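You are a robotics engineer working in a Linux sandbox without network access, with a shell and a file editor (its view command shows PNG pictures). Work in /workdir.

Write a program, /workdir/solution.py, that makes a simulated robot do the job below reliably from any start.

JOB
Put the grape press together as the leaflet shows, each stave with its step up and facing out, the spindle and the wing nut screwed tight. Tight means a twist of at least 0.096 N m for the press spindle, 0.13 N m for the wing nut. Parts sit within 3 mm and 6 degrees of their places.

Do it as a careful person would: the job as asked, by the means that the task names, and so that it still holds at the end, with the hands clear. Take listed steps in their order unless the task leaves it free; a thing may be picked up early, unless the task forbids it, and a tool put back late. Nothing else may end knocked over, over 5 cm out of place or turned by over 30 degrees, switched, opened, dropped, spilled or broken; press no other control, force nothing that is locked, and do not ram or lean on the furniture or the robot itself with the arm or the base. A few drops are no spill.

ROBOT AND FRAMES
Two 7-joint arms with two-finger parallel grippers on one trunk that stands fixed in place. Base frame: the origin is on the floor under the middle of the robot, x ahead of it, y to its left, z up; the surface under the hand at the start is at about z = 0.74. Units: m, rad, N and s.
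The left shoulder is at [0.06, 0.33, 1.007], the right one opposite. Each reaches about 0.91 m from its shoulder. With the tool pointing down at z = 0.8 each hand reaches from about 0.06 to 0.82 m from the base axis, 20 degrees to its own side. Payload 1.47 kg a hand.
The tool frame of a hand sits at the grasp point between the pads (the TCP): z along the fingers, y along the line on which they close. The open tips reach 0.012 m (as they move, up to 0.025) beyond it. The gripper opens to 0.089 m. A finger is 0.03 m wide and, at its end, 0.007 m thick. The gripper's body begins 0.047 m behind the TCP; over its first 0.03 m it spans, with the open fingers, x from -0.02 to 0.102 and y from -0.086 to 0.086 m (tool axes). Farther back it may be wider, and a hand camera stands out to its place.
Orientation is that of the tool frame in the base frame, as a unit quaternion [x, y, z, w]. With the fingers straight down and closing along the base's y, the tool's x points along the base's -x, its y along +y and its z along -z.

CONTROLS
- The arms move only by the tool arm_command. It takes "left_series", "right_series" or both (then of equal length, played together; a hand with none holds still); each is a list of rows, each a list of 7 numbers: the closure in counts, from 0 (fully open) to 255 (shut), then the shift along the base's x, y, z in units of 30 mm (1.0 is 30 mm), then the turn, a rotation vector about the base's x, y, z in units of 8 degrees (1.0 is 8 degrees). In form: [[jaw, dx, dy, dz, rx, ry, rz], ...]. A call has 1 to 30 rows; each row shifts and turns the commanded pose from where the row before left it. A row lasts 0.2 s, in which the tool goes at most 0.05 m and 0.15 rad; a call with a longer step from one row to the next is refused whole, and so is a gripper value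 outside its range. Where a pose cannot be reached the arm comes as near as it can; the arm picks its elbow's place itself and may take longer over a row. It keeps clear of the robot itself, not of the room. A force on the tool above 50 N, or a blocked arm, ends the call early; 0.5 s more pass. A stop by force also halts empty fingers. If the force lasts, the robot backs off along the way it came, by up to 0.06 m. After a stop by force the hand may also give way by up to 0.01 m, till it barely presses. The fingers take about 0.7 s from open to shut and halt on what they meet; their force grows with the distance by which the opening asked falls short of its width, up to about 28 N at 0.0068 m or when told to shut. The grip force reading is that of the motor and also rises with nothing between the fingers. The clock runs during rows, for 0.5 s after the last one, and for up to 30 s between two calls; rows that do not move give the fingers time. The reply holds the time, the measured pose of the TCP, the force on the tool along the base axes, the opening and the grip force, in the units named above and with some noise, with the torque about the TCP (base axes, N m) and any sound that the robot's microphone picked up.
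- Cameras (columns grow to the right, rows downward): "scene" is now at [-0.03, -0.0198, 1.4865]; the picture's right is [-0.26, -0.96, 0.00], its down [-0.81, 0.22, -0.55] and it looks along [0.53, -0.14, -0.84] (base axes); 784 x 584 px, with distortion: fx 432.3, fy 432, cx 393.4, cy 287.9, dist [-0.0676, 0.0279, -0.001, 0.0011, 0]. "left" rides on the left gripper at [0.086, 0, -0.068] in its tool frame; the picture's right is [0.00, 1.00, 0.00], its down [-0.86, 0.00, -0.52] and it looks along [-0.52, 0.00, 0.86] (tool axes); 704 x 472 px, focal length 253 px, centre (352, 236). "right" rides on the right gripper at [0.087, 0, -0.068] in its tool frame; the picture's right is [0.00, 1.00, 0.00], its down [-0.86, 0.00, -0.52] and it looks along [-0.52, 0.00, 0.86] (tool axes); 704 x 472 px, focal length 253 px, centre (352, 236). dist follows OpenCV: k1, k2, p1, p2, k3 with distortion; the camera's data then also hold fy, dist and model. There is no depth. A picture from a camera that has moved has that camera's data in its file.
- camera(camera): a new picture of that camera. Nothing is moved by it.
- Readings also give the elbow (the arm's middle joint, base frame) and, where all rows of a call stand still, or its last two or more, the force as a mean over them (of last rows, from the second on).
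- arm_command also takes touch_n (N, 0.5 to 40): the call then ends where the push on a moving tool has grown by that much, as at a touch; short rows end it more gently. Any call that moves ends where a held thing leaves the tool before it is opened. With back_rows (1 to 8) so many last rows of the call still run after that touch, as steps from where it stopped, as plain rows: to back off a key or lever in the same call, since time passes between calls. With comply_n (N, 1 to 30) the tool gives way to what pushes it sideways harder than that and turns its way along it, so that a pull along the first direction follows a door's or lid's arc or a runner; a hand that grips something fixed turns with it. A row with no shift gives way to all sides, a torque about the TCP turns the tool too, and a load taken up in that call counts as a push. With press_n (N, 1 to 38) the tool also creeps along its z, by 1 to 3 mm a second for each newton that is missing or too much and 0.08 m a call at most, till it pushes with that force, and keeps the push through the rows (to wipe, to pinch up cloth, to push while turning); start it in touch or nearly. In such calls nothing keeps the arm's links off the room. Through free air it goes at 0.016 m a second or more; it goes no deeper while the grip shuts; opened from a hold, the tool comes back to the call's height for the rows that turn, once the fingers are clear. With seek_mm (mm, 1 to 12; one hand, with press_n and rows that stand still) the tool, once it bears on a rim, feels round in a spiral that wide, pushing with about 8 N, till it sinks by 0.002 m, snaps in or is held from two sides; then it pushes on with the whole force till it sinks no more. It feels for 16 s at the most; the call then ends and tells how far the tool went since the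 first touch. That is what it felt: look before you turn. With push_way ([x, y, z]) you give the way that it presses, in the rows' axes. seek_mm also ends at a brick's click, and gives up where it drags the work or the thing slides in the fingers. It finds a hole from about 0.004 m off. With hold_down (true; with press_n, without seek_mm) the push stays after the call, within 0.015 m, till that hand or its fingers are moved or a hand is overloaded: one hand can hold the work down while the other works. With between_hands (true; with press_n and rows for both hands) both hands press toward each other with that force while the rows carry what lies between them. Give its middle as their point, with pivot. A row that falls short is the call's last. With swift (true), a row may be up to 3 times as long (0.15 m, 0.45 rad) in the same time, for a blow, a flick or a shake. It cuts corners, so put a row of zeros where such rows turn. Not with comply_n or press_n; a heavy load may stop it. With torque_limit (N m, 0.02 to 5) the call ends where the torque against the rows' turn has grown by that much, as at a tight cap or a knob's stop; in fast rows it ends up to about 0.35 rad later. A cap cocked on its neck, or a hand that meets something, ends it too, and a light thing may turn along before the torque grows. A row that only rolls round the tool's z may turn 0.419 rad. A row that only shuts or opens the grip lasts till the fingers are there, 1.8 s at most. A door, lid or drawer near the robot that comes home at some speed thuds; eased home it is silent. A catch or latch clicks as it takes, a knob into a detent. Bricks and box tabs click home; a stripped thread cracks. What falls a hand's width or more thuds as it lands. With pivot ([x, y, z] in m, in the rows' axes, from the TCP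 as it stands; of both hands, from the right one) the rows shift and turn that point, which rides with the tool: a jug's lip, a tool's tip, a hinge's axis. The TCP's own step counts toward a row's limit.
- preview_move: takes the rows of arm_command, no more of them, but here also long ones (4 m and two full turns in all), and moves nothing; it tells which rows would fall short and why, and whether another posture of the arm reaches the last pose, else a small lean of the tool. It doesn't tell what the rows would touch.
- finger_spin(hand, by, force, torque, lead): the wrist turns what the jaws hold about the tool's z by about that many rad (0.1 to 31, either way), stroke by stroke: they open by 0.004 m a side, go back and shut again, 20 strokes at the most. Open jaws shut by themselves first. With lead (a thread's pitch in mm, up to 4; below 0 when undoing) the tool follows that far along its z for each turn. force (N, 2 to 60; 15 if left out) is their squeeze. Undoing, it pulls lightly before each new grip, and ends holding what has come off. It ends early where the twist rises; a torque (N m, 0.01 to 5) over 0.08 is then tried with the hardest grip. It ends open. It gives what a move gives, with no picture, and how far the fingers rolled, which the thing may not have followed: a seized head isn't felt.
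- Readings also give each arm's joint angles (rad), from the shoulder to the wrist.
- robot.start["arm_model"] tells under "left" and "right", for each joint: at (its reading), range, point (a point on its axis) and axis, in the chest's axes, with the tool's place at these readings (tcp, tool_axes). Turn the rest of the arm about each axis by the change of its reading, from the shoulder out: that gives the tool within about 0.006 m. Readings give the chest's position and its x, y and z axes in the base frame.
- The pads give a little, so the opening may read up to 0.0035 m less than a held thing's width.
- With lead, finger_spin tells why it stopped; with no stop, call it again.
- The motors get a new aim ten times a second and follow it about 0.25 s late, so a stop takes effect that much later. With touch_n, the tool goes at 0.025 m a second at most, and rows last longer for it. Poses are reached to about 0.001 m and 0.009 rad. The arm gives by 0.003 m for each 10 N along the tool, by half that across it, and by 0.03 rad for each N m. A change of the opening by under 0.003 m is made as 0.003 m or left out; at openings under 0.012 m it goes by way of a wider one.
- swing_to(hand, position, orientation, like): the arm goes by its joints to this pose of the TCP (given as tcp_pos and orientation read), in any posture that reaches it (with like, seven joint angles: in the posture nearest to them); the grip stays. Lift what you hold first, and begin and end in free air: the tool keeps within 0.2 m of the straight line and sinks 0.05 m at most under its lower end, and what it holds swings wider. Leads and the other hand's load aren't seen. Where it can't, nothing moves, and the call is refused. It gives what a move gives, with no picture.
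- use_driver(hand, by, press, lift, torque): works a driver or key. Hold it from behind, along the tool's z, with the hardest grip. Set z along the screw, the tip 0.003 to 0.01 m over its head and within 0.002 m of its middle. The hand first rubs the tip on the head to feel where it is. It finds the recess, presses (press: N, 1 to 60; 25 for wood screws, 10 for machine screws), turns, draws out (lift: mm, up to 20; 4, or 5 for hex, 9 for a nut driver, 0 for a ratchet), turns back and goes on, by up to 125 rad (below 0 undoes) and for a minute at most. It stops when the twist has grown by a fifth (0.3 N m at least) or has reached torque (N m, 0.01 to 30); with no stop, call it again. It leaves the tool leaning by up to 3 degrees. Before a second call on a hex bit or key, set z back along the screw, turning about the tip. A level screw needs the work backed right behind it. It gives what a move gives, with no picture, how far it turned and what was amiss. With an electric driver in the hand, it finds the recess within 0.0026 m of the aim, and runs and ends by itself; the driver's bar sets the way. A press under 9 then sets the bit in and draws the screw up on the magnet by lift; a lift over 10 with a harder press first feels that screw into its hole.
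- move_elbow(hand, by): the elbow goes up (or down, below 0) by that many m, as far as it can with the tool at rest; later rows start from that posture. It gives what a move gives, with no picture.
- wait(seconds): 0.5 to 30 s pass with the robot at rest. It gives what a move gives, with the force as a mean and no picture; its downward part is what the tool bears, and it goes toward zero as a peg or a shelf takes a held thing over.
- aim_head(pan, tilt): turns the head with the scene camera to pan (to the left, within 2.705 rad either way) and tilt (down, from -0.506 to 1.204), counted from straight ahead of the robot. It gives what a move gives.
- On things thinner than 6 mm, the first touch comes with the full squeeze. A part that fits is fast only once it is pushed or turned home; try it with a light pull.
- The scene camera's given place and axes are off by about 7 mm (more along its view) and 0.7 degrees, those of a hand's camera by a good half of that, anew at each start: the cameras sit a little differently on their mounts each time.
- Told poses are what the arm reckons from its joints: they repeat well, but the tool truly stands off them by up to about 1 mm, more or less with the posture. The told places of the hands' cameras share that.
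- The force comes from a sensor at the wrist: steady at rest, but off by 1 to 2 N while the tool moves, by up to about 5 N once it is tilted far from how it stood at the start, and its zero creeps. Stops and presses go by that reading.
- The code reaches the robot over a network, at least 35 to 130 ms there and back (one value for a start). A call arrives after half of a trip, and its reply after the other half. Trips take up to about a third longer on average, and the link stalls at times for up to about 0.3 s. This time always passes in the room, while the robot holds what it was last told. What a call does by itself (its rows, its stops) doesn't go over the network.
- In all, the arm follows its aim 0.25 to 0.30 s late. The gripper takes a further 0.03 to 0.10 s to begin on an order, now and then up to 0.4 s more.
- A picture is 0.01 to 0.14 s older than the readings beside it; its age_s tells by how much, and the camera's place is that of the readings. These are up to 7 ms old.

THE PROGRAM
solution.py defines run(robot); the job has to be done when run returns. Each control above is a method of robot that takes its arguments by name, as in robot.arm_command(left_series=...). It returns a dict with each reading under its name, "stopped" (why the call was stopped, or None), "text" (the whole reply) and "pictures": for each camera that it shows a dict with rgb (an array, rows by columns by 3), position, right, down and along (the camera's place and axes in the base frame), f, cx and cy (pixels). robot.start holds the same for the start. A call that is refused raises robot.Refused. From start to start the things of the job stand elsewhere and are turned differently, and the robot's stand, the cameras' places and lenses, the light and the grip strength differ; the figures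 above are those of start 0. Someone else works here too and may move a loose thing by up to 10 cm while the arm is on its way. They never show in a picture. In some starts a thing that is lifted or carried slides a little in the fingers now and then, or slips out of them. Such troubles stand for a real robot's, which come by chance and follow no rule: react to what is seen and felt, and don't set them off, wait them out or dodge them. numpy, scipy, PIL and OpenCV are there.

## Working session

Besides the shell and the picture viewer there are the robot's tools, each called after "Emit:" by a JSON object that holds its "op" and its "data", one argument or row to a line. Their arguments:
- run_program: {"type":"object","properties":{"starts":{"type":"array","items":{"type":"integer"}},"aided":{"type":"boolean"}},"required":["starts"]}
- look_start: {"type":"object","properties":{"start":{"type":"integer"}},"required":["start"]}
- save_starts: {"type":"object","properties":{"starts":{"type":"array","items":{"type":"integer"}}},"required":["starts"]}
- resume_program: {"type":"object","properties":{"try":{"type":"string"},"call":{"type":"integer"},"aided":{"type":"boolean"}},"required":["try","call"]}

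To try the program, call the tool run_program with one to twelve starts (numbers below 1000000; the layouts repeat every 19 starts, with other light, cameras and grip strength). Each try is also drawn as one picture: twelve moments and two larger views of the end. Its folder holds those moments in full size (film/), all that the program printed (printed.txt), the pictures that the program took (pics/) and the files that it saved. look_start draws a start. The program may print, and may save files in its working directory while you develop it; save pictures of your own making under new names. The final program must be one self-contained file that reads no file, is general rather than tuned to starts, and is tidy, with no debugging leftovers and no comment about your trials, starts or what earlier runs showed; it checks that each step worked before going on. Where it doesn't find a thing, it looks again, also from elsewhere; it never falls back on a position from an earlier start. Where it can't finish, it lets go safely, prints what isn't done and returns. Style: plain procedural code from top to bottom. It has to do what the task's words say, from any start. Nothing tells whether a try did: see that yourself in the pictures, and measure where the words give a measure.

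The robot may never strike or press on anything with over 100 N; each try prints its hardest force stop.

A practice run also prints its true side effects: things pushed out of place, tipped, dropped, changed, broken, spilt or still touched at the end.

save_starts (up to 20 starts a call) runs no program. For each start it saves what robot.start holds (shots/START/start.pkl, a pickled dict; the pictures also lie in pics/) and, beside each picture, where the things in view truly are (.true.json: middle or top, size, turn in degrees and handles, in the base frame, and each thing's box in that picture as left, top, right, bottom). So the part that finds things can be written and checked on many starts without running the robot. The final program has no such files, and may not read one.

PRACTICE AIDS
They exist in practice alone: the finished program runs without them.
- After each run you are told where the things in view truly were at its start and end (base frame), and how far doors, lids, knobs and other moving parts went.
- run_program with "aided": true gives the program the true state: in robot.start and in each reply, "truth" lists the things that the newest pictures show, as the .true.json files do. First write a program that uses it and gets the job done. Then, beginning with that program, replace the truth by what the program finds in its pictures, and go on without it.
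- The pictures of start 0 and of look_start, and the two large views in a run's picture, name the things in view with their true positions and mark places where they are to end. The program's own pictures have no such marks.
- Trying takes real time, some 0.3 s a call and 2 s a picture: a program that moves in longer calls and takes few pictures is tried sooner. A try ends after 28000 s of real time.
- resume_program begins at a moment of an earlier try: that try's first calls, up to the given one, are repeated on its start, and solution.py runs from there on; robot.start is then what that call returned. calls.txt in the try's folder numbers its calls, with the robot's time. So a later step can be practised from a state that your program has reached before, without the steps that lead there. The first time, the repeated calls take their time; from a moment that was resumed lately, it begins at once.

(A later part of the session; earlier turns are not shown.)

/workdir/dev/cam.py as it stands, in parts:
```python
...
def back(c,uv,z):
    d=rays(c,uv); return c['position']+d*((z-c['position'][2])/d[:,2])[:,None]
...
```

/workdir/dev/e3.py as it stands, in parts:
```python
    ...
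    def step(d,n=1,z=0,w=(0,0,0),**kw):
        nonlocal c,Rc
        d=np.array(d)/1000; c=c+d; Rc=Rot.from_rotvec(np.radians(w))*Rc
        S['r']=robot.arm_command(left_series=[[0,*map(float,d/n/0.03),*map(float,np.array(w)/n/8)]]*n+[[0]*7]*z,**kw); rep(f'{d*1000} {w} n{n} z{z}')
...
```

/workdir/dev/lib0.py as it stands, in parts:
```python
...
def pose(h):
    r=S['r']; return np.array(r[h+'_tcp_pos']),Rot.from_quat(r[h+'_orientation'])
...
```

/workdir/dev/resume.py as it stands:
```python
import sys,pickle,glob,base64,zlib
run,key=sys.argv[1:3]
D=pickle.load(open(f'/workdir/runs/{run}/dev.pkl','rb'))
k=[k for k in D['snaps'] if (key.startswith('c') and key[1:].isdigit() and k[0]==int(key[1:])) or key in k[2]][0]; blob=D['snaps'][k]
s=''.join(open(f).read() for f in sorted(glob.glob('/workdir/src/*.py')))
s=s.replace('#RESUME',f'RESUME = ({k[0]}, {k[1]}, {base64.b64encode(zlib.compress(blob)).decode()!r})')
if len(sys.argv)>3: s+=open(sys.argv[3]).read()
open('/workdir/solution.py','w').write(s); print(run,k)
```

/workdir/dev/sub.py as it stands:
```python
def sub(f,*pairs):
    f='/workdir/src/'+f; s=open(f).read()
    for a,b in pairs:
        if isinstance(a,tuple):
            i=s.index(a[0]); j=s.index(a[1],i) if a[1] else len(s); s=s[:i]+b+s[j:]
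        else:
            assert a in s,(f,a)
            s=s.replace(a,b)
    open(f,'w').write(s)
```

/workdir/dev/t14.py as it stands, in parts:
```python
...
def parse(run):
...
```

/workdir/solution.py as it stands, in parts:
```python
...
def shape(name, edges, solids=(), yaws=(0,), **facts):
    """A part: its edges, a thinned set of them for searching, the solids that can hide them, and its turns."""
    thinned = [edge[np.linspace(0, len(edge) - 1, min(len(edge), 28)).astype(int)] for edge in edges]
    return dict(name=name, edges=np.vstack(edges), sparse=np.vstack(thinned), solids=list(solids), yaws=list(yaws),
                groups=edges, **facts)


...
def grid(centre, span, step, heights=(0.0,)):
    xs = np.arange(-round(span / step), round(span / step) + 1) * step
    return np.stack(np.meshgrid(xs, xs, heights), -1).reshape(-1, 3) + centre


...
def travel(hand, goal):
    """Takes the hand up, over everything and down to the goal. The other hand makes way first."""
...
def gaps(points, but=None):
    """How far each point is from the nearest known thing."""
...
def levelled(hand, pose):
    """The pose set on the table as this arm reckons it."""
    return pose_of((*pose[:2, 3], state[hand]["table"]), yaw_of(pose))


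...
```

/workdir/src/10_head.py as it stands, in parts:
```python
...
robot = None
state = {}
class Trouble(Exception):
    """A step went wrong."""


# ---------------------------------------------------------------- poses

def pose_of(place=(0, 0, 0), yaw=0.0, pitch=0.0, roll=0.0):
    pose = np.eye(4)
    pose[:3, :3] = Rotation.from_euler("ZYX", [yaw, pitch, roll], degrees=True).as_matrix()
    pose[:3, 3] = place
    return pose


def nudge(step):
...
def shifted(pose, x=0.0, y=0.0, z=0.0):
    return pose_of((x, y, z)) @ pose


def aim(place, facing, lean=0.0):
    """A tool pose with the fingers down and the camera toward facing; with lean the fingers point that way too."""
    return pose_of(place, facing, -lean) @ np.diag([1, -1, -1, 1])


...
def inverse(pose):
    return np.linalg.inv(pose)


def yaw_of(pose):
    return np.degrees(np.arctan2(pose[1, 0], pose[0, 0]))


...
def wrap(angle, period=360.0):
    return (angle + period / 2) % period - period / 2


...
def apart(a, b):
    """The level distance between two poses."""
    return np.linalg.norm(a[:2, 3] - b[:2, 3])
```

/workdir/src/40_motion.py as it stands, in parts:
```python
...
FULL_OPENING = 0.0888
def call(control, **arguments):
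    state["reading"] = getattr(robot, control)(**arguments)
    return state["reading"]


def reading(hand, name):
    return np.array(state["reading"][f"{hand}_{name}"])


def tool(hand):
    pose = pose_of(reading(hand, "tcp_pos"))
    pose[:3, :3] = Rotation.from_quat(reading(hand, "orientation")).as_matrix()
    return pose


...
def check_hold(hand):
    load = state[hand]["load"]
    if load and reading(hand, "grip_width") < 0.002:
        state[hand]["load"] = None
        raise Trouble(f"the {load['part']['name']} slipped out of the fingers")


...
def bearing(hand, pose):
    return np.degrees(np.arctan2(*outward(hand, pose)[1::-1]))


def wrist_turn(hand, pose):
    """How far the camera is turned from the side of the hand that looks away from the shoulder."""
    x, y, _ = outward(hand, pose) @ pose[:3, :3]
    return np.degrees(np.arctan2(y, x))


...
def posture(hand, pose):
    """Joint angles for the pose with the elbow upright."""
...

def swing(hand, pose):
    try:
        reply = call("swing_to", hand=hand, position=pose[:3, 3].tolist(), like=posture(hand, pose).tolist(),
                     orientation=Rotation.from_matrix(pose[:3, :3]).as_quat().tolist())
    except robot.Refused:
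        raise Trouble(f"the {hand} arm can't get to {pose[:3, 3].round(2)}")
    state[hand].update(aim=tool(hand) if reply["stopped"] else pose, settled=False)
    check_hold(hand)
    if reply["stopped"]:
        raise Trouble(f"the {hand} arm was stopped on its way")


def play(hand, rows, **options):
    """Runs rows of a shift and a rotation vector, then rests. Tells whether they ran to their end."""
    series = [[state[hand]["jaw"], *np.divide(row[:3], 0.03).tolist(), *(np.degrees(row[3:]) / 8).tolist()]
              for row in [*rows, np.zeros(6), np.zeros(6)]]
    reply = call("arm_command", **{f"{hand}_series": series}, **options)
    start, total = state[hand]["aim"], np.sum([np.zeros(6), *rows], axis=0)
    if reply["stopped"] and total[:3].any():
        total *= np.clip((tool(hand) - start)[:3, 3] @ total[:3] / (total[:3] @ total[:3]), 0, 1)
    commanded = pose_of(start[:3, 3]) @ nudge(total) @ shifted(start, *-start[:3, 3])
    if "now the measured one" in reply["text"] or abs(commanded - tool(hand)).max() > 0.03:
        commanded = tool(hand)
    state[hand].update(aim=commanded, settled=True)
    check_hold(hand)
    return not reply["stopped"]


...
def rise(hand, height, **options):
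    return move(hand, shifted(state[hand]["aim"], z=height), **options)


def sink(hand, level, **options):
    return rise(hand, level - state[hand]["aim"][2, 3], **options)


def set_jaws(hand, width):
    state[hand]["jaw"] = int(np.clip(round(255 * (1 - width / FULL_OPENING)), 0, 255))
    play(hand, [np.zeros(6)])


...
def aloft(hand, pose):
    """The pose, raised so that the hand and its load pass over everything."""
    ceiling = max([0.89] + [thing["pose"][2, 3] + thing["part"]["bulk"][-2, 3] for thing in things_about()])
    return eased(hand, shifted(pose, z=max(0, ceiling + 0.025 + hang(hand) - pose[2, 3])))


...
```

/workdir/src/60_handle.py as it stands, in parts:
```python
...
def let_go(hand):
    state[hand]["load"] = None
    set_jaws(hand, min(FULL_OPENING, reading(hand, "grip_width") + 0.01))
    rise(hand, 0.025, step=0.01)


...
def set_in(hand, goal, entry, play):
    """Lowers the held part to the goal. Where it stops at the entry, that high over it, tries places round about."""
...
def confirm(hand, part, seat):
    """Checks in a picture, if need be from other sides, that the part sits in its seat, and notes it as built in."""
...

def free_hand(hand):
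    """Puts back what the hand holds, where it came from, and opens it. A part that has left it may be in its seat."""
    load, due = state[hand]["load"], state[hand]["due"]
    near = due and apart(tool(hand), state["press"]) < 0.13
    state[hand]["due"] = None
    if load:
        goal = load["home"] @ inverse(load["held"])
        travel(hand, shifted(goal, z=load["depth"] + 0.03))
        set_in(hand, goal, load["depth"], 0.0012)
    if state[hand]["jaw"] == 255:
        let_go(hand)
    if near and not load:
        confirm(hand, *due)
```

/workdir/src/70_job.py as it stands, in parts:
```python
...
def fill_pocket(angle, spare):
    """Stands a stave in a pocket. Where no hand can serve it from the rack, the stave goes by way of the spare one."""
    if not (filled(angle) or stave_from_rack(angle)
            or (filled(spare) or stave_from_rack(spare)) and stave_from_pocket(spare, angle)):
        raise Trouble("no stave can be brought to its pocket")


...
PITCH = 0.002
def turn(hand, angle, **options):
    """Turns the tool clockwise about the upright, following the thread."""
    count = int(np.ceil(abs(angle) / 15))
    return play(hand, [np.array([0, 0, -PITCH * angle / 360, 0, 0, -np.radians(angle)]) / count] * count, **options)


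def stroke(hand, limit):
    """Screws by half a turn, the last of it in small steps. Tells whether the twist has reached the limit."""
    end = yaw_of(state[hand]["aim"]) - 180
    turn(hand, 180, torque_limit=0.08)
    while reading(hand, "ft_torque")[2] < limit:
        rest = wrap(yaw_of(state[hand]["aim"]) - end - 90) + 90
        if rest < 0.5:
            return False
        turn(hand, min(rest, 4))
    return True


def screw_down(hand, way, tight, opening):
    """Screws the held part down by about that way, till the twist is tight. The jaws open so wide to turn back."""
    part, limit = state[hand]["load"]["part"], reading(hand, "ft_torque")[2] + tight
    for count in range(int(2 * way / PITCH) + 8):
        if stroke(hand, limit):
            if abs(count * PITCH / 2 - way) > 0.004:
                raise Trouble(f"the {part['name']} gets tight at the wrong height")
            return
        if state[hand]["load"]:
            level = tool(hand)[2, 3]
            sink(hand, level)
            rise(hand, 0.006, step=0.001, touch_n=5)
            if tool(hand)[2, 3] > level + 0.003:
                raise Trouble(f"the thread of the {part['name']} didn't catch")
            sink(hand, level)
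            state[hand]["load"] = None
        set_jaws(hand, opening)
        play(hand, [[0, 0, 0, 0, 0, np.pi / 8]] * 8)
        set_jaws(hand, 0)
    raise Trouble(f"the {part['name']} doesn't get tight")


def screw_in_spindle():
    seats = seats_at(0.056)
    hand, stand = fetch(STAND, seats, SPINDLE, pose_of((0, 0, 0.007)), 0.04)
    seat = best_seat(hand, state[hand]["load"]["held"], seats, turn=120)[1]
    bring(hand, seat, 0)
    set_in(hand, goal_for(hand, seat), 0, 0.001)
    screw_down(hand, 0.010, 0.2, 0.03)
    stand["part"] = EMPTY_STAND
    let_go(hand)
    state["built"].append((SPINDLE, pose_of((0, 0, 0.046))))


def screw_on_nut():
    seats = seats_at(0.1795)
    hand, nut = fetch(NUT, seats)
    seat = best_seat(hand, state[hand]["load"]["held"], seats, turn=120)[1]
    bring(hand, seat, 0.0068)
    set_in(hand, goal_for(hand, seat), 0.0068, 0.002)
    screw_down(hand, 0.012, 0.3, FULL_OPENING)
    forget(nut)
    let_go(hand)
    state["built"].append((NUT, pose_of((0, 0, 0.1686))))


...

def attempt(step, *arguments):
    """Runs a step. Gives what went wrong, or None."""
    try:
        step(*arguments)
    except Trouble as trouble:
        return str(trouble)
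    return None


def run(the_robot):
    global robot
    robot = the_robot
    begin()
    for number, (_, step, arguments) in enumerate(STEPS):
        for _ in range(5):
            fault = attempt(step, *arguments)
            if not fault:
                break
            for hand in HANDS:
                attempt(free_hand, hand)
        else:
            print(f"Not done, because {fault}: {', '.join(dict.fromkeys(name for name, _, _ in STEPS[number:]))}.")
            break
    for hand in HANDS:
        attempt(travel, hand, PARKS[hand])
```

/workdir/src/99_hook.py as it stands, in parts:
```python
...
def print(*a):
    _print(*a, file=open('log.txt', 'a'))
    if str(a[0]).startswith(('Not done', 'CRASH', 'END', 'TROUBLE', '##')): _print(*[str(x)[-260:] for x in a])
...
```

```bash
cd /workdir; cp -r src old/src_025; python3 - <<'E'
exec(open('dev/sub.py').read())
sub('40_motion.py',(('def swing(hand, pose):','def play('),'''def swing(hand, pose, halvings=2):
    """Moves the arm by its joints. Where there is no direct way, it goes by a pose halfway."""
    try:
        reply = call("swing_to", hand=hand, position=pose[:3, 3].tolist(), like=posture(hand, pose).tolist(),
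                     orientation=Rotation.from_matrix(pose[:3, :3]).as_quat().tolist())
    except robot.Refused:
        if not halvings:
            raise Trouble(f"the {hand} arm can't get to {pose[:3, 3].round(2)}")
        middle = (state[hand]["aim"] + pose) / 2
        facing = bearing(hand, middle) + (wrist_turn(hand, state[hand]["aim"]) + wrist_turn(hand, pose)) / 2
        swing(hand, aloft(hand, aim(middle[:3, 3], facing)), halvings - 1)
        swing(hand, pose, halvings - 1)
        return
    state[hand].update(aim=tool(hand) if reply["stopped"] else pose, settled=False)
    check_hold(hand)
    if reply["stopped"]:
        raise Trouble(f"the {hand} arm was stopped on its way")


'''))
sub('70_job.py',(('def stroke(hand, limit):','def screw_in_spindle'),'''def stroke(hand, limit):
    """Screws by half a turn, the last of it in small steps. Tells whether the twist has reached the limit."""
    end, twists = yaw_of(state[hand]["aim"]) - 180, [-1.0, -1.0, -1.0]
    turn(hand, 180, torque_limit=0.08)
    while np.mean(sorted(twists)[-3:]) < limit:
        rest = wrap(yaw_of(state[hand]["aim"]) - end - 90) + 90
        if rest < 0.5:
            return False
        turn(hand, min(rest, 4))
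        twists.append(reading(hand, "ft_torque")[2])
    return True


def screw_down(hand, way, tight, opening):
    """Screws the held part down by about that way, till the twist is tight. The jaws open so wide to turn back."""
    part, idle = state[hand]["load"]["part"], []
    for count in range(int(2 * way / PITCH) + 8):
        idle.append(reading(hand, "ft_torque")[2])
        set_jaws(hand, 0)
        if stroke(hand, np.median(idle) + tight):
            if abs(count * PITCH / 2 - way) > 0.004:
                raise Trouble(f"the {part['name']} gets tight at the wrong height")
            return
        if state[hand]["load"]:
            level = tool(hand)[2, 3]
            sink(hand, level)
            rise(hand, 0.006, step=0.001, touch_n=5)
            if tool(hand)[2, 3] > level + 0.003:
                raise Trouble(f"the thread of the {part['name']} didn't catch")
            sink(hand, level)
            state[hand]["load"] = None
        set_jaws(hand, opening)
        play(hand, [[0, 0, 0, 0, 0, np.pi / 8]] * 8)
    raise Trouble(f"the {part['name']} doesn't get tight")


'''),('screw_down(hand, 0.010, 0.2, 0.03)','screw_down(hand, 0.010, 0.14, 0.03)'),('screw_down(hand, 0.012, 0.3, FULL_OPENING)','screw_down(hand, 0.012, 0.25, FULL_OPENING)'))
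E
python3 - <<'E'
import re,glob,numpy as np
for f in sorted(glob.glob('/workdir/runs/02[25]_*/log.txt')):
    t=open(f).read()
    for name,a,b in (('sp','STEP 16','STEP 17'),('nut','STEP 20','END')):
        if a not in t: continue
        s=t[t.index(a):]; s=s[:s.index(b)] if b in s else s
        zero=[float(m) for m in re.findall(r'screw_down .*? T\[[^,]*,[^,]*, ([^\]]*)\]',s)]
        strokes=re.split(r'set_jaws',s); out=[]
        for k in strokes:
            T=[float(m) for m in re.findall(r'stroke/turn .*? T\[[^,]*,[^,]*, ([^\]]*)\]',k)]
            if len(T)>3: out.append('%d:%.2f'%(len(T),np.mean(sorted(T)[-3:])))
        print(f.split('/')[3],name,'zero %.2f'%np.median(zero or [9]),out[:8])
E
python3 dev/resume.py 025_start102 '06 '; grep STEP runs/025_start102/log.txt | head -9
```

```text
022_start19 sp zero 0.01 ['6:0.19']
022_start19 nut zero 0.02 ['5:0.28']
022_start21 sp zero -0.02 ['6:0.17']
022_start21 nut zero -0.01 ['5:0.26']
022_start76 sp zero 0.00 ['5:0.16']
022_start76 nut zero -0.01 ['5:0.26']
022_start85 sp zero 0.02 ['14:0.22']
022_start85 nut zero 0.01 ['6:0.31']
022_start88 sp zero 0.00 ['6:0.18']
022_start88 nut zero 0.00 ['7:0.30']
022_start89 sp zero 0.00 ['10:0.18']
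022_start89 nut zero 0.00 ['6:0.26']
022_start90 sp zero 9.00 []
022_start91 sp zero -0.01 ['23:0.18', '14:0.19']
022_start91 nut zero 0.00 ['5:0.23']
022_start92 sp zero 0.01 ['9:0.18']
022_start92 nut zero 0.01 ['4:0.29']
022_start93 sp zero -0.01 ['23:0.18', '6:0.16']
022_start94 sp zero -0.02 ['6:0.18']
022_start94 nut zero 0.01 ['5:0.24']
022_start97 sp zero 0.00 ['6:0.17']
022_start97 nut zero 0.01 ['4:0.26']
025_start100 sp zero 0.01 ['6:0.18']
025_start100 nut zero 0.02 ['5:0.25']
025_start101 sp zero 0.02 ['13:0.20']
025_start101 nut zero 0.01 ['4:0.27']
025_start103 sp zero -0.01 ['13:0.18']
025_start103 nut zero 0.00 ['4:0.26']
025_start104 sp zero 0.00 ['23:0.20', '46:0.19', '46:0.20', '46:0.20', '14:0.19']
025_start104 nut zero -0.01 ['6:0.29']
025_start105 sp zero -0.05 ['9:0.12']
025_start105 nut zero -0.03 ['6:0.28']
025_start106 sp zero -0.01 ['13:0.16']
025_start106 nut zero -0.03 ['5:0.25']
025_start107 sp zero -0.01 ['15:0.19']
025_start107 nut zero -0.01 ['4:0.27']
025_start108 sp zero -0.01 ['23:0.17', '45:0.18', '45:0.19', '45:0.18', '45:0.18', '45:0.18', '45:0.17', '45:0.17']
025_start109 sp zero 0.01 ['23:0.19', '46:0.20', '14:0.20']
025_start109 nut zero 0.02 ['6:0.30']
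025_start112 sp zero -0.01 ['24:0.17', '46:0.19', '46:0.18', '46:0.18', '46:0.18', '46:0.18', '46:0.18', '14:0.18']
025_start114 sp zero 0.02 ['23:0.22', '46:0.22', '46:0.22', '46:0.22', '46:0.22', '46:0.20', '46:0.21', '46:0.20']
025_start102 (231, 6, '06 the back staves 0')
STEP 00 the search for the parts  call 0 cpu 0
STEP 01 the drain disc  call 67 cpu 27
STEP 02 the pocket hoop  call 91 cpu 28
STEP 03 the back staves -90 call 113 cpu 30
STEP 04 the back staves -60 call 137 cpu 30
STEP 05 the back staves -30 call 184 cpu 31
STEP 06 the back staves 0 call 231 cpu 32
STEP 06 the back staves 0 call 250 cpu 33
STEP 06 the back staves 0 call 269 cpu 33
```

```bash
cd /workdir; sed -i 's/screw_down(hand, 0.012, 0.25, FULL_OPENING)/screw_down(hand, 0.012, 0.23, FULL_OPENING)/' src/70_job.py
cat > dev/x_swing.py <<'E'

def experiment():
    fill_pocket(0, 90)
    fill_pocket(30, 90)
E
python3 dev/resume.py 025_start102 c231 dev/x_swing.py
```

```text
025_start102 (231, 6, '06 the back staves 0')
```

Emit:
{"op": "resume_program", "data": {
  "try": "025_start102",
  "call": 231
}}

```text
start 102: the program ran to its end; ended at 572 s after 72 calls; force stops 0; side effects: none; picture: runs/026_start102/film.png
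truly, at the start (base frame, m): press base middle [0.549, -0.09, 0.774], turned -90.0 degrees; drain disc middle [0.41, -0.57, 0.748], turned 0.0 degrees; pocket hoop middle [0.595, -0.324, 0.751], turned -90.0 degrees; oak stave middle [0.685, 0.35, 0.798], turned -100.0 degrees; oak stave middle [0.676, 0.3, 0.798], turned -100.0 degrees; oak stave middle [0.667, 0.251, 0.798], turned -100.0 degrees; oak stave middle [0.658, 0.202, 0.798], turned -100.0 degrees; oak stave middle [0.649, 0.153, 0.798], turned -100.0 degrees; oak stave middle [0.64, 0.104, 0.798], turned -100.0 degrees; oak stave middle [0.744, 0.339, 0.798], turned -100.0 degrees; oak stave middle [0.735, 0.29, 0.798], turned -100.0 degrees; oak stave middle [0.726, 0.24, 0.798], turned -100.0 degrees; oak stave middle [0.717, 0.191, 0.798], turned -100.0 degrees; oak stave middle [0.708, 0.142, 0.798], turned -100.0 degrees; oak stave middle [0.699, 0.093, 0.798], turned -100.0 degrees; top hoop middle [0.509, 0.133, 0.75], turned 174.0 degrees
truly, at the end (base frame, m): press base middle [0.549, -0.09, 0.774], turned -90.0 degrees; drain disc middle [0.562, -0.089, 0.788], turned 83.0 degrees; pocket hoop middle [0.562, -0.089, 0.791], turned -90.0 degrees; oak stave middle [0.685, 0.35, 0.798], turned -100.0 degrees; oak stave middle [0.626, -0.051, 0.832], turned 120.0 degrees; oak stave middle [0.637, -0.088, 0.832], turned 90.0 degrees; oak stave middle [0.627, -0.126, 0.832], turned 60.0 degrees; oak stave middle [0.6, -0.153, 0.832], turned 30.0 degrees; oak stave middle [0.563, -0.164, 0.832], turned 0.0 degrees; oak stave middle [0.744, 0.339, 0.798], turned -100.0 degrees; oak stave middle [0.735, 0.29, 0.798], turned -100.0 degrees; oak stave middle [0.726, 0.24, 0.798], turned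 -100.0 degrees; oak stave middle [0.717, 0.191, 0.798], turned -100.0 degrees; oak stave middle [0.708, 0.142, 0.798], turned -100.0 degrees; oak stave middle [0.699, 0.093, 0.798], turned -100.0 degrees; top hoop middle [0.509, 0.133, 0.75], turned 174.0 degrees
END calls 302 cpu 2
```

```bash
cd /workdir; grep -v FIT runs/026_start102/log.txt | cut -c1-190 | head -90
```

```text
 c232 434 r travel/swing [299.4 -459.7 1100.0|-0.1 t0.3] F[-0.3, -0.2, 0.0] T[0.03, -0.01, -0.03] w22.0 
 c233 436 l travel/swing [666.7 249.3 939.5|-100.3 t8.1] F[0.7, 0.6, 1.5] T[-0.13, 0.07, 0.01] w22.0 
 c234 437 l sight/travel [666.0 250.6 910.5|-100.3 t8.1] F[0.8, 1.2, 1.1] T[-0.19, 0.09, 0.02] w22.0 
 c235 439 l sight/set_jaws [666.0 250.6 910.5|-100.3 t8.1] F[1.0, 0.8, 1.3] T[-0.15, 0.12, 0.02] w26.1 
 c237 441 l stave_from_rack/grasp [666.7 250.1 875.6|-100.3 t8.1] F[1.3, 0.7, 1.7] T[-0.14, 0.17, 0.03] w26.1 
 c238 443 l stave_from_rack/grasp [666.6 249.8 845.4|-100.3 t8.1] F[0.5, 0.2, 1.6] T[-0.06, 0.05, 0.02] w26.1 
 c239 445 l stave_from_rack/grasp [666.8 249.8 835.7|-100.3 t8.1] F[0.7, 1.0, 1.2] T[-0.18, 0.08, 0.03] w26.1 
 c240 446 l grasp/set_jaws [666.8 249.8 835.8|-100.3 t8.1] F[0.3, 0.8, 1.6] T[-0.14, 0.02, 0.01] w11.9 
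 c241 448 l grasp/rise [666.3 250.0 875.7|-100.3 t8.1] F[0.7, 0.3, 1.2] T[-0.08, 0.08, 0.02] w11.9 
 c242 451 l stand_stave/travel [666.8 249.8 1009.7|-100.3 t8.1] F[0.5, 0.4, 1.1] T[-0.08, 0.04, 0.01] w11.9 
REFUSED swing_to it found no way there; nothing moved
 c243 454 l travel/swing [650.1 84.5 1010.1|-6.4 t0.1] F[0.3, 0.1, 0.9] T[-0.01, 0.01, 0.01] w11.9 
 c244 456 l travel/swing [633.6 -80.2 1009.6|89.8 t12.6] F[0.5, -0.5, 0.4] T[0.09, 0.04, -0.01] w11.9 
 c245 459 l stand_stave/travel [637.5 -83.2 923.6|90.2 t10.3] F[0.2, -0.6, 0.3] T[0.11, 0.0, 0.0] w11.9 
 c247 463 l stand_stave/touch_down [641.0 -84.7 892.0|90.6 t8.0] F[0.6, -0.6, 0.8] T[0.1, 0.05, -0.01] w11.9 ['stopped in row 20 (left hand): TOUCH']
 c248 465 l touch_down/rise [640.9 -84.6 900.0|90.6 t8.0] F[0.4, -0.7, 0.5] T[0.13, 0.02, -0.01] w11.9 
  RIM left -0.7
 c249 466 l stand_stave/set_in [636.4 -85.0 900.0|90.6 t8.0] F[0.6, -0.4, 0.4] T[0.08, 0.05, -0.01] w11.9 
 c250 468 l stand_stave/set_in [636.4 -85.0 899.9|90.6 t8.0] F[0.8, -0.5, 0.2] T[0.09, 0.09, -0.02] w11.9 
 c251 471 l sink/rise [636.3 -85.5 890.7|90.5 t8.4] F[0.0, -1.5, 1.2] T[0.1, -0.06, 0.0] w11.9 ['stopped in row 14 (left hand): TOUCH']
 c252 472 l set_in/rise [635.5 -84.7 896.6|90.6 t7.9] F[0.2, -0.8, 0.1] T[0.13, 0.0, -0.01] w11.9 
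 c253 474 l stand_stave/set_in [636.7 -84.5 896.9|90.6 t7.9] F[0.0, -1.0, 0.1] T[0.15, -0.03, 0.01] w11.9 
 c254 476 l sink/rise [636.9 -84.6 891.9|90.6 t7.9] F[0.0, -0.9, 1.1] T[0.14, -0.03, 0.0] w11.9 ['stopped in row 10 (left hand): TOUCH']
 c255 478 l set_in/rise [636.6 -84.5 897.8|90.6 t7.9] F[0.5, -0.6, 0.4] T[0.1, 0.04, -0.01] w11.9 
 c256 479 l stand_stave/set_in [635.5 -85.4 897.6|90.6 t7.9] F[0.7, -0.7, 0.1] T[0.11, 0.08, -0.02] w11.9 
 c257 482 l sink/rise [635.8 -85.5 890.8|90.6 t8.1] F[0.4, -0.7, 0.8] T[0.05, 0.0, -0.01] w11.9 ['stopped in row 12 (left hand): TOUCH']
 c258 483 l set_in/rise [636.1 -85.0 896.2|90.5 t8.0] F[0.6, -0.4, 0.3] T[0.08, 0.06, -0.02] w11.9 
 c259 484 l stand_stave/set_in [636.1 -84.1 896.6|90.5 t8.0] F[-0.1, -0.8, 0.3] T[0.12, -0.05, 0.0] w11.9 
 c260 487 l sink/rise [636.3 -84.1 891.7|90.5 t8.0] F[0.3, -0.6, 0.8] T[0.08, -0.03, -0.01] w11.9 ['stopped in row 9 (left hand): TOUCH']
 c261 488 l set_in/rise [636.2 -84.0 897.4|90.5 t8.0] F[0.1, -0.3, 0.0] T[0.05, -0.01, 0.0] w11.9 
 c262 489 l stand_stave/set_in [637.0 -83.2 897.3|90.5 t8.0] F[0.3, -0.4, 0.1] T[0.07, 0.02, -0.01] w11.9 
 c263 492 l sink/rise [637.1 -83.1 891.8|90.5 t8.0] F[0.6, -0.5, 0.8] T[0.06, 0.01, -0.01] w11.9 ['stopped in row 11 (left hand): TOUCH']
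 c264 494 l set_in/rise [638.1 -83.2 897.5|90.5 t8.0] F[0.3, -0.5, 0.3] T[0.08, 0.02, -0.01] w11.9 
 c265 495 l stand_stave/set_in [635.4 -83.5 897.9|90.5 t8.0] F[0.5, -0.8, -0.1] T[0.12, 0.04, -0.01] w11.9 
 c266 498 l sink/rise [635.5 -83.3 891.8|90.5 t8.0] F[0.5, -0.9, 0.5] T[0.13, 0.02, -0.01] w11.9 ['stopped in row 11 (left hand): TOUCH']
 c267 499 l set_in/rise [635.3 -83.2 897.7|90.5 t8.1] F[0.4, -0.5, -0.3] T[0.07, 0.04, -0.01] w11.9 
 c268 500 l stand_stave/set_in [635.3 -84.3 897.5|90.5 t8.0] F[0.2, -0.8, 0.3] T[0.14, 0.0, 0.0] w11.9 
 c269 503 l sink/rise [635.4 -84.4 891.7|90.5 t8.1] F[0.1, -0.7, 1.0] T[0.1, -0.04, 0.01] w11.9 ['stopped in row 11 (left hand): TOUCH']
 c270 504 l set_in/rise [635.1 -84.2 897.6|90.5 t8.0] F[-0.3, -0.4, 0.0] T[0.06, -0.08, 0.01] w11.9 
 c271 506 l stand_stave/set_in [638.2 -85.8 897.3|90.5 t8.0] F[0.4, -1.0, 0.4] T[0.16, 0.02, -0.01] w11.9 
 c272 510 l sink/rise [638.0 -86.3 883.6|90.5 t8.1] F[-1.6, -0.7, 0.5] T[0.03, 0.11, -0.03] w11.9 
 c273 513 l sink/rise [637.8 -86.4 869.8|90.5 t8.2] F[-2.0, -0.4, 3.8] T[0.06, 0.04, -0.01] w11.9 
  SET stave left calls 25 off [-1.8  1.4 -0.5]
 c274 515 l let_go/set_jaws [637.8 -86.4 869.8|90.5 t8.1] F[-0.1, -0.4, 0.0] T[0.05, -0.04, -0.01] w22.0 
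 c275 516 l let_go/rise [638.3 -85.3 892.2|90.5 t8.2] F[0.0, -0.5, 0.3] T[0.09, -0.02, 0.0] w22.0 
 c276 518 l stave_from_rack/confirm [637.3 -84.9 942.1|90.1 t9.9] F[0.1, -0.7, 0.6] T[0.11, -0.01, 0.0] w22.0 
 c278 523 l travel/swing [676.0 302.2 939.9|-100.3 t0.3] F[0.5, 0.1, 0.8] T[-0.02, 0.05, 0.01] w22.0 
 c279 524 l sight/travel [676.0 302.4 910.9|-100.3 t0.3] F[0.0, -0.1, 0.9] T[0.02, -0.03, 0.0] w22.0 
 c280 526 l sight/set_jaws [676.0 302.5 910.9|-100.3 t0.3] F[-0.3, -0.3, 1.0] T[0.06, -0.07, 0.0] w26.1 
 c282 528 l stave_from_rack/grasp [675.8 302.4 875.5|-100.3 t0.3] F[0.6, -0.1, 0.9] T[0.02, 0.07, 0.0] w26.1 
 c283 530 l stave_from_rack/grasp [675.6 302.3 846.0|-100.3 t0.3] F[0.3, -0.3, 0.7] T[0.04, 0.02, 0.0] w26.1 
 c284 532 l stave_from_rack/grasp [675.5 302.3 835.7|-100.3 t0.3] F[0.2, -0.3, 0.9] T[0.04, 0.01, 0.0] w26.1 
 c285 534 l grasp/set_jaws [675.6 302.3 835.8|-100.3 t0.3] F[0.2, -0.3, 1.1] T[0.06, 0.0, 0.0] w11.9 
 c286 536 l grasp/rise [675.7 302.2 876.0|-100.3 t0.3] F[0.6, 0.0, 0.6] T[0.01, 0.06, 0.0] w11.9 
 c287 538 l stand_stave/travel [675.8 302.2 1009.6|-100.3 t0.3] F[0.2, -0.1, 0.6] T[0.02, 0.0, 0.0] w11.9 
 c288 544 l travel/swing [622.9 -42.9 1009.2|120.1 t5.7] F[0.6, -0.7, 1.1] T[0.11, 0.07, 0.01] w11.9 
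 c289 546 l stand_stave/travel [631.3 -48.9 924.8|120.3 t0.2] F[0.5, 0.0, 0.8] T[0.0, 0.05, 0.0] w11.9 
 c291 551 l stand_stave/touch_down [631.5 -48.5 892.0|120.3 t0.2] F[0.3, 0.0, 3.8] T[0.07, 0.13, 0.01] w11.9 
 c292 552 l touch_down/rise [631.6 -48.3 897.1|120.3 t0.2] F[0.3, 0.0, 0.8] T[-0.01, 0.01, 0.0] w11.9 
  RIM left 0.0
 c293 554 l stand_stave/set_in [626.8 -50.9 901.6|120.3 t0.2] F[0.4, -0.3, 0.8] T[0.05, 0.03, 0.0] w11.9 
 c294 555 l stand_stave/set_in [627.8 -51.1 901.3|120.3 t0.2] F[0.6, -0.2, 0.7] T[0.03, 0.05, 0.0] w11.9 
 c295 560 l sink/rise [627.9 -52.0 886.2|120.3 t0.2] F[0.3, -0.1, 0.5] T[-0.03, -0.02, 0.0] w11.9 
 c296 563 l sink/rise [627.9 -52.0 869.9|120.3 t0.2] F[0.1, -0.7, 0.7] T[0.08, 0.0, 0.0] w11.9 
  SET stave left calls 4 off [-0.9  0.3 -0.7]
 c297 564 l let_go/set_jaws [627.9 -52.0 869.9|120.3 t0.2] F[0.2, -0.4, 1.2] T[0.07, 0.0, 0.01] w22.0 
 c298 566 l let_go/rise [627.5 -52.0 894.4|120.3 t0.2] F[0.1, 0.0, 1.2] T[-0.01, -0.03, -0.01] w22.0 
 c299 567 l stave_from_rack/confirm [626.3 -51.1 944.3|119.7 t2.6] F[0.3, -0.1, 0.9] T[0.01, 0.02, 0.0] w22.0 
 c301 572 l travel/swing [299.5 359.9 1099.7|0.1 t0.3] F[0.6, -0.4, 0.8] T[0.06, 0.05, 0.0] w22.0 
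 c302 572 r travel/swing [299.9 -460.1 1099.8|-0.1 t0.2] F[-0.2, -0.4, 0.3] T[0.06, -0.01, -0.03] w22.0 
END calls 302 cpu 2
```

```bash
cd /workdir; grep -h -o "stopped in row [0-9]* ([a-z]* hand): .\{0,90\}" runs/02[0-5]_*/log.txt | sed 's/stopped in row [0-9]* ([a-z]* hand): //' | cut -c1-80 | sed "s/'\]//" | sort | uniq -c | sort -rn | head; grep -h TROUBLE runs/02[0-5]_*/log.txt | sed 's/TROUBLE c[0-9]* //; s/\[.*//' | sort | uniq -c | sort -rn; grep -B4 -A12 "is stuck" runs/025_start100/log.txt | cut -c1-260 | grep -v FIT
```

```text
   1593 TOUCH
     87 the torque grew by the amount asked; the commanded pose is now the measured one'
     10 the held thing left the tool; the commanded pose is now the measured one
     28 the spindle isn't between the fingers
      9 the stave doesn't go in
      7 the wing nut wasn't found
      5 the pocket hoop doesn't go in
      5 the left arm can't get to 
      5 the drain disc isn't between the fingers
      5 no stave can be brought to its pocket
      4 the spindle slipped out of the fingers 
      4 the drain disc doesn't go in
      3 the thread of the spindle didn't catch
      3 the right arm was stopped on its way
      3 the block isn't between the fingers
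      2 the wing nut slipped out of the fingers 
      2 the top hoop slipped out of the fingers 
      2 the spindle doesn't get tight
      2 the block isn't seen in its seat
      1 the thread of the wing nut didn't catch
      1 the spindle slipped out of the fingers
      1 the spindle gets tight at the wrong height
      1 the pressing plate isn't between the fingers
      1 the pocket hoop slipped out of the fingers 
      1 the pocket hoop isn't between the fingers
      1 the fingers struck something at the drain disc
      1 the drain disc slipped out of the fingers 
      1 the drain disc is stuck
      1 the block wasn't found
 c70 111 r fetch/grasp [335.2 -631.2 779.0|74.5 t0.2] F[-0.2, 0.2, 0.5] T[-0.02, -0.02, 0.01] w60.7 
 c71 112 r fetch/grasp [335.2 -631.2 769.0|74.5 t0.2] F[0.0, 0.2, 0.2] T[-0.03, 0.0, 0.0] w60.7 
 c72 115 r grasp/set_jaws [335.2 -631.2 769.1|74.5 t0.2] F[-1.0, 0.7, 1.8] T[0.03, 0.12, -0.03] w42.1 
 c73 116 r grasp/rise [335.0 -630.8 789.3|74.6 t0.1] F[0.3, 0.5, 0.6] T[-0.06, 0.03, 0.0] w31.3 ['stopped in row 5 (right hand): the held thing left the tool; the commanded pose is now the measured one']
TROUBLE c73 the drain disc is stuck
 c74 118 r free_hand/travel [335.0 -630.6 948.6|74.6 t0.1] F[0.0, 0.1, 0.4] T[-0.01, 0.0, 0.0] w0.0 
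TROUBLE c74 the drain disc slipped out of the fingers [335.0 -630.6 948.6|74.6 t0.1]
STEP 01 the drain disc  call 74 cpu 23
 c75 120 r travel/swing [334.7 -631.2 940.4|59.6 t0.2] F[0.0, 0.1, 0.4] T[-0.01, 0.0, 0.0] w0.0 
 c76 122 r sight/travel [335.0 -630.9 843.7|59.7 t0.1] F[0.0, 0.0, 0.5] T[0.0, -0.01, 0.01] w0.0 
 c77 124 r sight/set_jaws [335.0 -630.9 843.7|59.7 t0.1] F[-0.3, 0.1, 0.4] T[-0.01, -0.04, 0.0] w61.2 
 c79 126 r fetch/grasp [334.4 -631.4 808.9|62.9 t0.3] F[0.0, 0.0, 0.4] T[0.0, 0.01, 0.0] w61.2 
 c80 128 r fetch/grasp [334.4 -630.7 778.8|62.9 t0.3] F[-0.1, 0.3, 0.5] T[-0.04, -0.02, 0.0] w61.2 
 c81 130 r fetch/grasp [334.7 -631.1 768.7|62.9 t0.3] F[-0.1, 0.2, 0.4] T[-0.03, -0.01, 0.01] w61.2 
 c82 132 r grasp/set_jaws [334.7 -631.3 768.7|62.9 t0.0] F[0.1, 0.1, 0.4] T[-0.02, -0.08, 0.0] w38.9 
 c83 134 r grasp/rise [334.8 -631.3 788.8|62.9 t0.0] F[-0.1, 0.0, -1.2] T[0.0, -0.02, 0.0] w38.9 
```

```bash
cd /workdir; for f in runs/0[12]*/log.txt; do grep -H -B3 "slipped out" $f | grep -v FIT | cut -c1-250 | sed 's/runs\///; s/\/log.txt//'; done | head -80
```

```text
020_start57- c565 1012 r fetch/grasp [541.2 -613.5 892.2|94.6 t0.2] F[0.5, -0.4, 0.4] T[0.06, 0.07, 0.01] w35.9 
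020_start57- c566 1014 r grasp/set_jaws [540.9 -614.1 892.6|94.6 t0.2] F[0.7, -0.1, 0.9] T[0.04, 0.04, 0.0] w15.6 
020_start57- c567 1015 r grasp/rise [540.9 -614.2 929.3|94.6 t0.3] F[0.6, -0.6, 0.9] T[0.08, 0.09, 0.0] w0.0 ['stopped in row 5 (right hand): the held thing left the tool; the commanded pose is now the measured one']
020_start57:TROUBLE c567 the spindle slipped out of the fingers
021_start81- c399 774 r screw_down/rise [461.6 -139.6 941.1|-14.9 t0.2] F[-3.3, 0.4, -1.8] T[0.04, -0.1, 0.0] w16.0 
021_start81-TROUBLE c399 the thread of the spindle didn't catch
021_start81- c400 775 r free_hand/travel [462.6 -140.8 1013.9|-15.1 t0.1] F[-0.6, -0.1, -0.4] T[0.0, -0.1, -0.01] w0.0 ['stopped in row 4 (right hand): the held thing left the tool; the commanded pose is now the measured one']
021_start81:TROUBLE c400 the spindle slipped out of the fingers [462.6 -140.8 1013.9|-15.1 t0.1]
021_start82- c388 720 r screw_down/rise [562.4 -39.2 941.3|-14.9 t0.3] F[-3.6, -1.9, -0.8] T[-0.01, -0.08, 0.02] w15.6 
021_start82-TROUBLE c388 the thread of the spindle didn't catch
021_start82- c389 722 r free_hand/travel [562.7 -39.2 1021.6|-14.9 t0.1] F[-0.9, -0.1, -0.3] T[0.03, -0.12, 0.01] w0.0 ['stopped in row 4 (right hand): the held thing left the tool; the commanded pose is now the measured one']
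021_start82:TROUBLE c389 the spindle slipped out of the fingers [562.7 -39.2 1021.6|-14.9 t0.1]
021_start83- c885 1688 r screw_down/rise [562.0 -90.0 951.4|-23.5 t0.5] F[1.3, -1.5, -2.7] T[0.15, 0.07, -0.01] w27.5 
021_start83-TROUBLE c885 the thread of the wing nut didn't catch
021_start83- c886 1689 r free_hand/travel [562.6 -89.8 989.1|-23.5 t0.5] F[0.8, -1.2, 1.6] T[0.18, 0.13, 0.01] w0.0 ['stopped in row 4 (right hand): the held thing left the tool; the commanded pose is now the measured one']
021_start83:TROUBLE c886 the wing nut slipped out of the fingers [562.6 -89.8 989.1|-23.5 t0.5]
021_start86- c424 794 r screw_down/rise [561.7 -39.5 940.8|-15.1 t0.3] F[-3.6, -2.5, -1.3] T[0.0, -0.07, 0.01] w16.1 
021_start86-TROUBLE c424 the thread of the spindle didn't catch
021_start86- c425 795 r free_hand/travel [562.2 -38.9 1018.2|-15.4 t0.5] F[-0.9, -0.7, 0.3] T[0.11, -0.11, -0.01] w0.0 ['stopped in row 4 (right hand): the held thing left the tool; the commanded pose is now the measured one']
021_start86:TROUBLE c425 the spindle slipped out of the fingers [562.2 -38.9 1018.2|-15.4 t0.5]
022_start21- c509 962 l grasp/set_jaws [420.3 103.8 772.8|-93.0 t0.2] F[-0.2, 0.5, 0.7] T[-0.09, -0.03, 0.01] w4.1 
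022_start21- c510 964 l grasp/rise [420.2 104.4 792.7|-93.0 t0.4] F[-0.2, 0.3, -2.1] T[-0.03, 0.12, 0.0] w4.3 
022_start21- c511 966 l bring/travel [420.6 105.0 953.7|-92.9 t0.4] F[-0.4, 0.3, 0.0] T[-0.04, -0.08, 0.02] w0.0 ['stopped in row 7 (left hand): the held thing left the tool; the commanded pose is now the measured one']
022_start21:TROUBLE c511 the top hoop slipped out of the fingers [420.6 105.0 953.7|-92.9 t0.4]
--
022_start21- c679 1309 r grasp/set_jaws [399.5 -50.1 771.9|150.1 t0.1] F[0.9, -0.2, -1.1] T[0.05, 0.1, -0.02] w27.5 
022_start21- c680 1310 r grasp/rise [399.2 -50.9 791.7|150.1 t0.1] F[0.7, -0.3, -2.8] T[0.05, 0.1, -0.02] w27.5 
022_start21- c681 1312 r bring/travel [398.7 -51.1 911.7|150.2 t0.1] F[0.4, -0.5, -1.6] T[0.05, 0.06, -0.03] w0.0 ['stopped in row 5 (right hand): the held thing left the tool; the commanded pose is now the measured one']
022_start21:TROUBLE c681 the wing nut slipped out of the fingers [398.7 -51.1 911.7|150.2 t0.1]
022_start90- c452 868 r grasp/rise [424.7 -489.4 952.2|84.7 t0.1] F[-0.6, -0.7, -2.0] T[0.11, -0.09, -0.01] w15.6 
022_start90- c453 870 r bring/travel [425.0 -488.8 1065.2|84.7 t0.1] F[-0.6, -0.5, -1.9] T[0.1, -0.1, 0.0] w15.6 
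022_start90- c454 872 r travel/swing [494.2 -203.8 1067.1|142.3 t0.7] F[-0.9, 5.7, -1.0] T[-0.57, -0.12, -0.01] w0.0 ['heard: thud', 'stopped (right hand): the held thing left the tool; the commanded pose is now the measured one']
022_start90:TROUBLE c454 the spindle slipped out of the fingers [494.2 -203.8 1067.1|142.3 t0.7]
022_start94- c542 1013 l grasp/set_jaws [377.6 176.5 773.9|-87.6 t0.3] F[0.0, 0.9, 0.6] T[-0.15, 0.0, 0.02] w4.5 
022_start94- c543 1014 l grasp/rise [377.0 176.8 794.6|-87.6 t0.1] F[0.0, 0.3, -2.5] T[-0.06, 0.16, 0.0] w4.5 
022_start94- c544 1016 l bring/travel [377.5 177.1 954.0|-87.6 t0.2] F[0.3, 0.2, 0.2] T[-0.02, 0.03, 0.0] w0.0 ['stopped in row 7 (left hand): the held thing left the tool; the commanded pose is now the measured one']
022_start94:TROUBLE c544 the top hoop slipped out of the fingers [377.5 177.1 954.0|-87.6 t0.2]
023_start76- c139 240 r grasp/set_jaws [470.4 -440.3 768.8|90.2 t0.2] F[-0.9, -0.1, 0.8] T[-0.16, 0.06, -0.07] w19.9 
023_start76- c140 241 r grasp/rise [469.9 -440.1 788.4|90.1 t0.3] F[0.2, 0.0, -3.3] T[0.0, 0.26, -0.01] w19.9 
023_start76- c141 243 r experiment/toss [470.0 -440.5 932.5|90.1 t0.3] F[-0.1, 0.0, 0.0] T[0.01, 0.02, 0.0] w0.0 ['stopped in row 6 (right hand): the held thing left the tool; the commanded pose is now the measured one']
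023_start76:TROUBLE c141 the pocket hoop slipped out of the fingers [470.0 -440.5 932.5|90.1 t0.3]
025_start100- c73 116 r grasp/rise [335.0 -630.8 789.3|74.6 t0.1] F[0.3, 0.5, 0.6] T[-0.06, 0.03, 0.0] w31.3 ['stopped in row 5 (right hand): the held thing left the tool; the commanded pose is now the measured one']
025_start100-TROUBLE c73 the drain disc is stuck
025_start100- c74 118 r free_hand/travel [335.0 -630.6 948.6|74.6 t0.1] F[0.0, 0.1, 0.4] T[-0.01, 0.0, 0.0] w0.0 
025_start100:TROUBLE c74 the drain disc slipped out of the fingers [335.0 -630.6 948.6|74.6 t0.1]
```

```bash
cd /workdir; python3 - <<'E'
exec(open('dev/sub.py').read())
sub('60_handle.py',(('def free_hand(hand):',None),'''def put_down(hand, pose, depth):
    goal = pose @ inverse(state[hand]["load"]["held"])
    travel(hand, shifted(goal, z=depth + 0.03))
    set_in(hand, goal, depth, 0.0012)


def clear_place(hand):
    """The place on the table, on the hand's side of the press, that is farthest from everything."""
    side = 1 if hand == "left" else -1
    places = grid(levelled(hand, state["press"])[:3, 3] + [-0.04, side * 0.25, 0], 0.08, 0.02)
    return pose_of(places[gaps(places).argmax()], yaw_of(state[hand]["load"]["home"]))


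def free_hand(hand):
    """Puts what the hand holds back, or else aside, and opens it. A part that has left it may be in its seat."""
    load, due = state[hand]["load"], state[hand]["due"]
    near = due and apart(tool(hand), state["press"]) < 0.13
    state[hand]["due"] = None
    if load and attempt(put_down, hand, load["home"], load["depth"]) and state[hand]["load"]:
        put_down(hand, clear_place(hand), 0)
    if state[hand]["jaw"] == 255:
        let_go(hand)
    if near and not load:
        confirm(hand, *due)
'''))
sub('70_job.py',(('def attempt(step','def run('),''))
sub('10_head.py',('''    """A step went wrong."""

''','''    """A step went wrong."""


def attempt(step, *arguments):
    """Runs a step. Gives what went wrong, or None."""
    try:
        step(*arguments)
    except Trouble as trouble:
        return str(trouble)
    return None

'''))
E
cat > dev/final.py <<'E'
import glob
s=''.join(open(f).read() for f in sorted(glob.glob('/workdir/src/[1-8]*.py')))
a="yaws=list(yaws),\n                groups=edges, **facts)"
assert a in s
s=s.replace(a,"yaws=list(yaws),\n                **facts)")
open('/workdir/solution.py','w').write(s)
E
cat > build.sh <<'E'
#!/bin/bash
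# build.sh dev|final
cd /workdir
if [ "$1" = final ]; then python3 dev/final.py; else cat src/*.py > solution.py; fi
python3 -c "import ast;ast.parse(open('/workdir/solution.py').read())" && wc -l solution.py
E
./build.sh final; python3 -m pyflakes solution.py 2>&1 | head; awk 'length>120' solution.py; ./build.sh dev; python3 -c "print([(s,s%19) for s in range(120,160)])"
```

```text
1178 solution.py
python3.13: No module named pyflakes
1279 solution.py
[(120, 6), (121, 7), (122, 8), (123, 9), (124, 10), (125, 11), (126, 12), (127, 13), (128, 14), (129, 15), (130, 16), (131, 17), (132, 18), (133, 0), (134, 1), (135, 2), (136, 3), (137, 4), (138, 5), (139, 6), (140, 7), (141, 8), (142, 9), (143, 10), (144, 11), (145, 12), (146, 13), (147, 14), (148, 15), (149, 16), (150, 17), (151, 18), (152, 0), (153, 1), (154, 2), (155, 3), (156, 4), (157, 5), (158, 6), (159, 7)]
```

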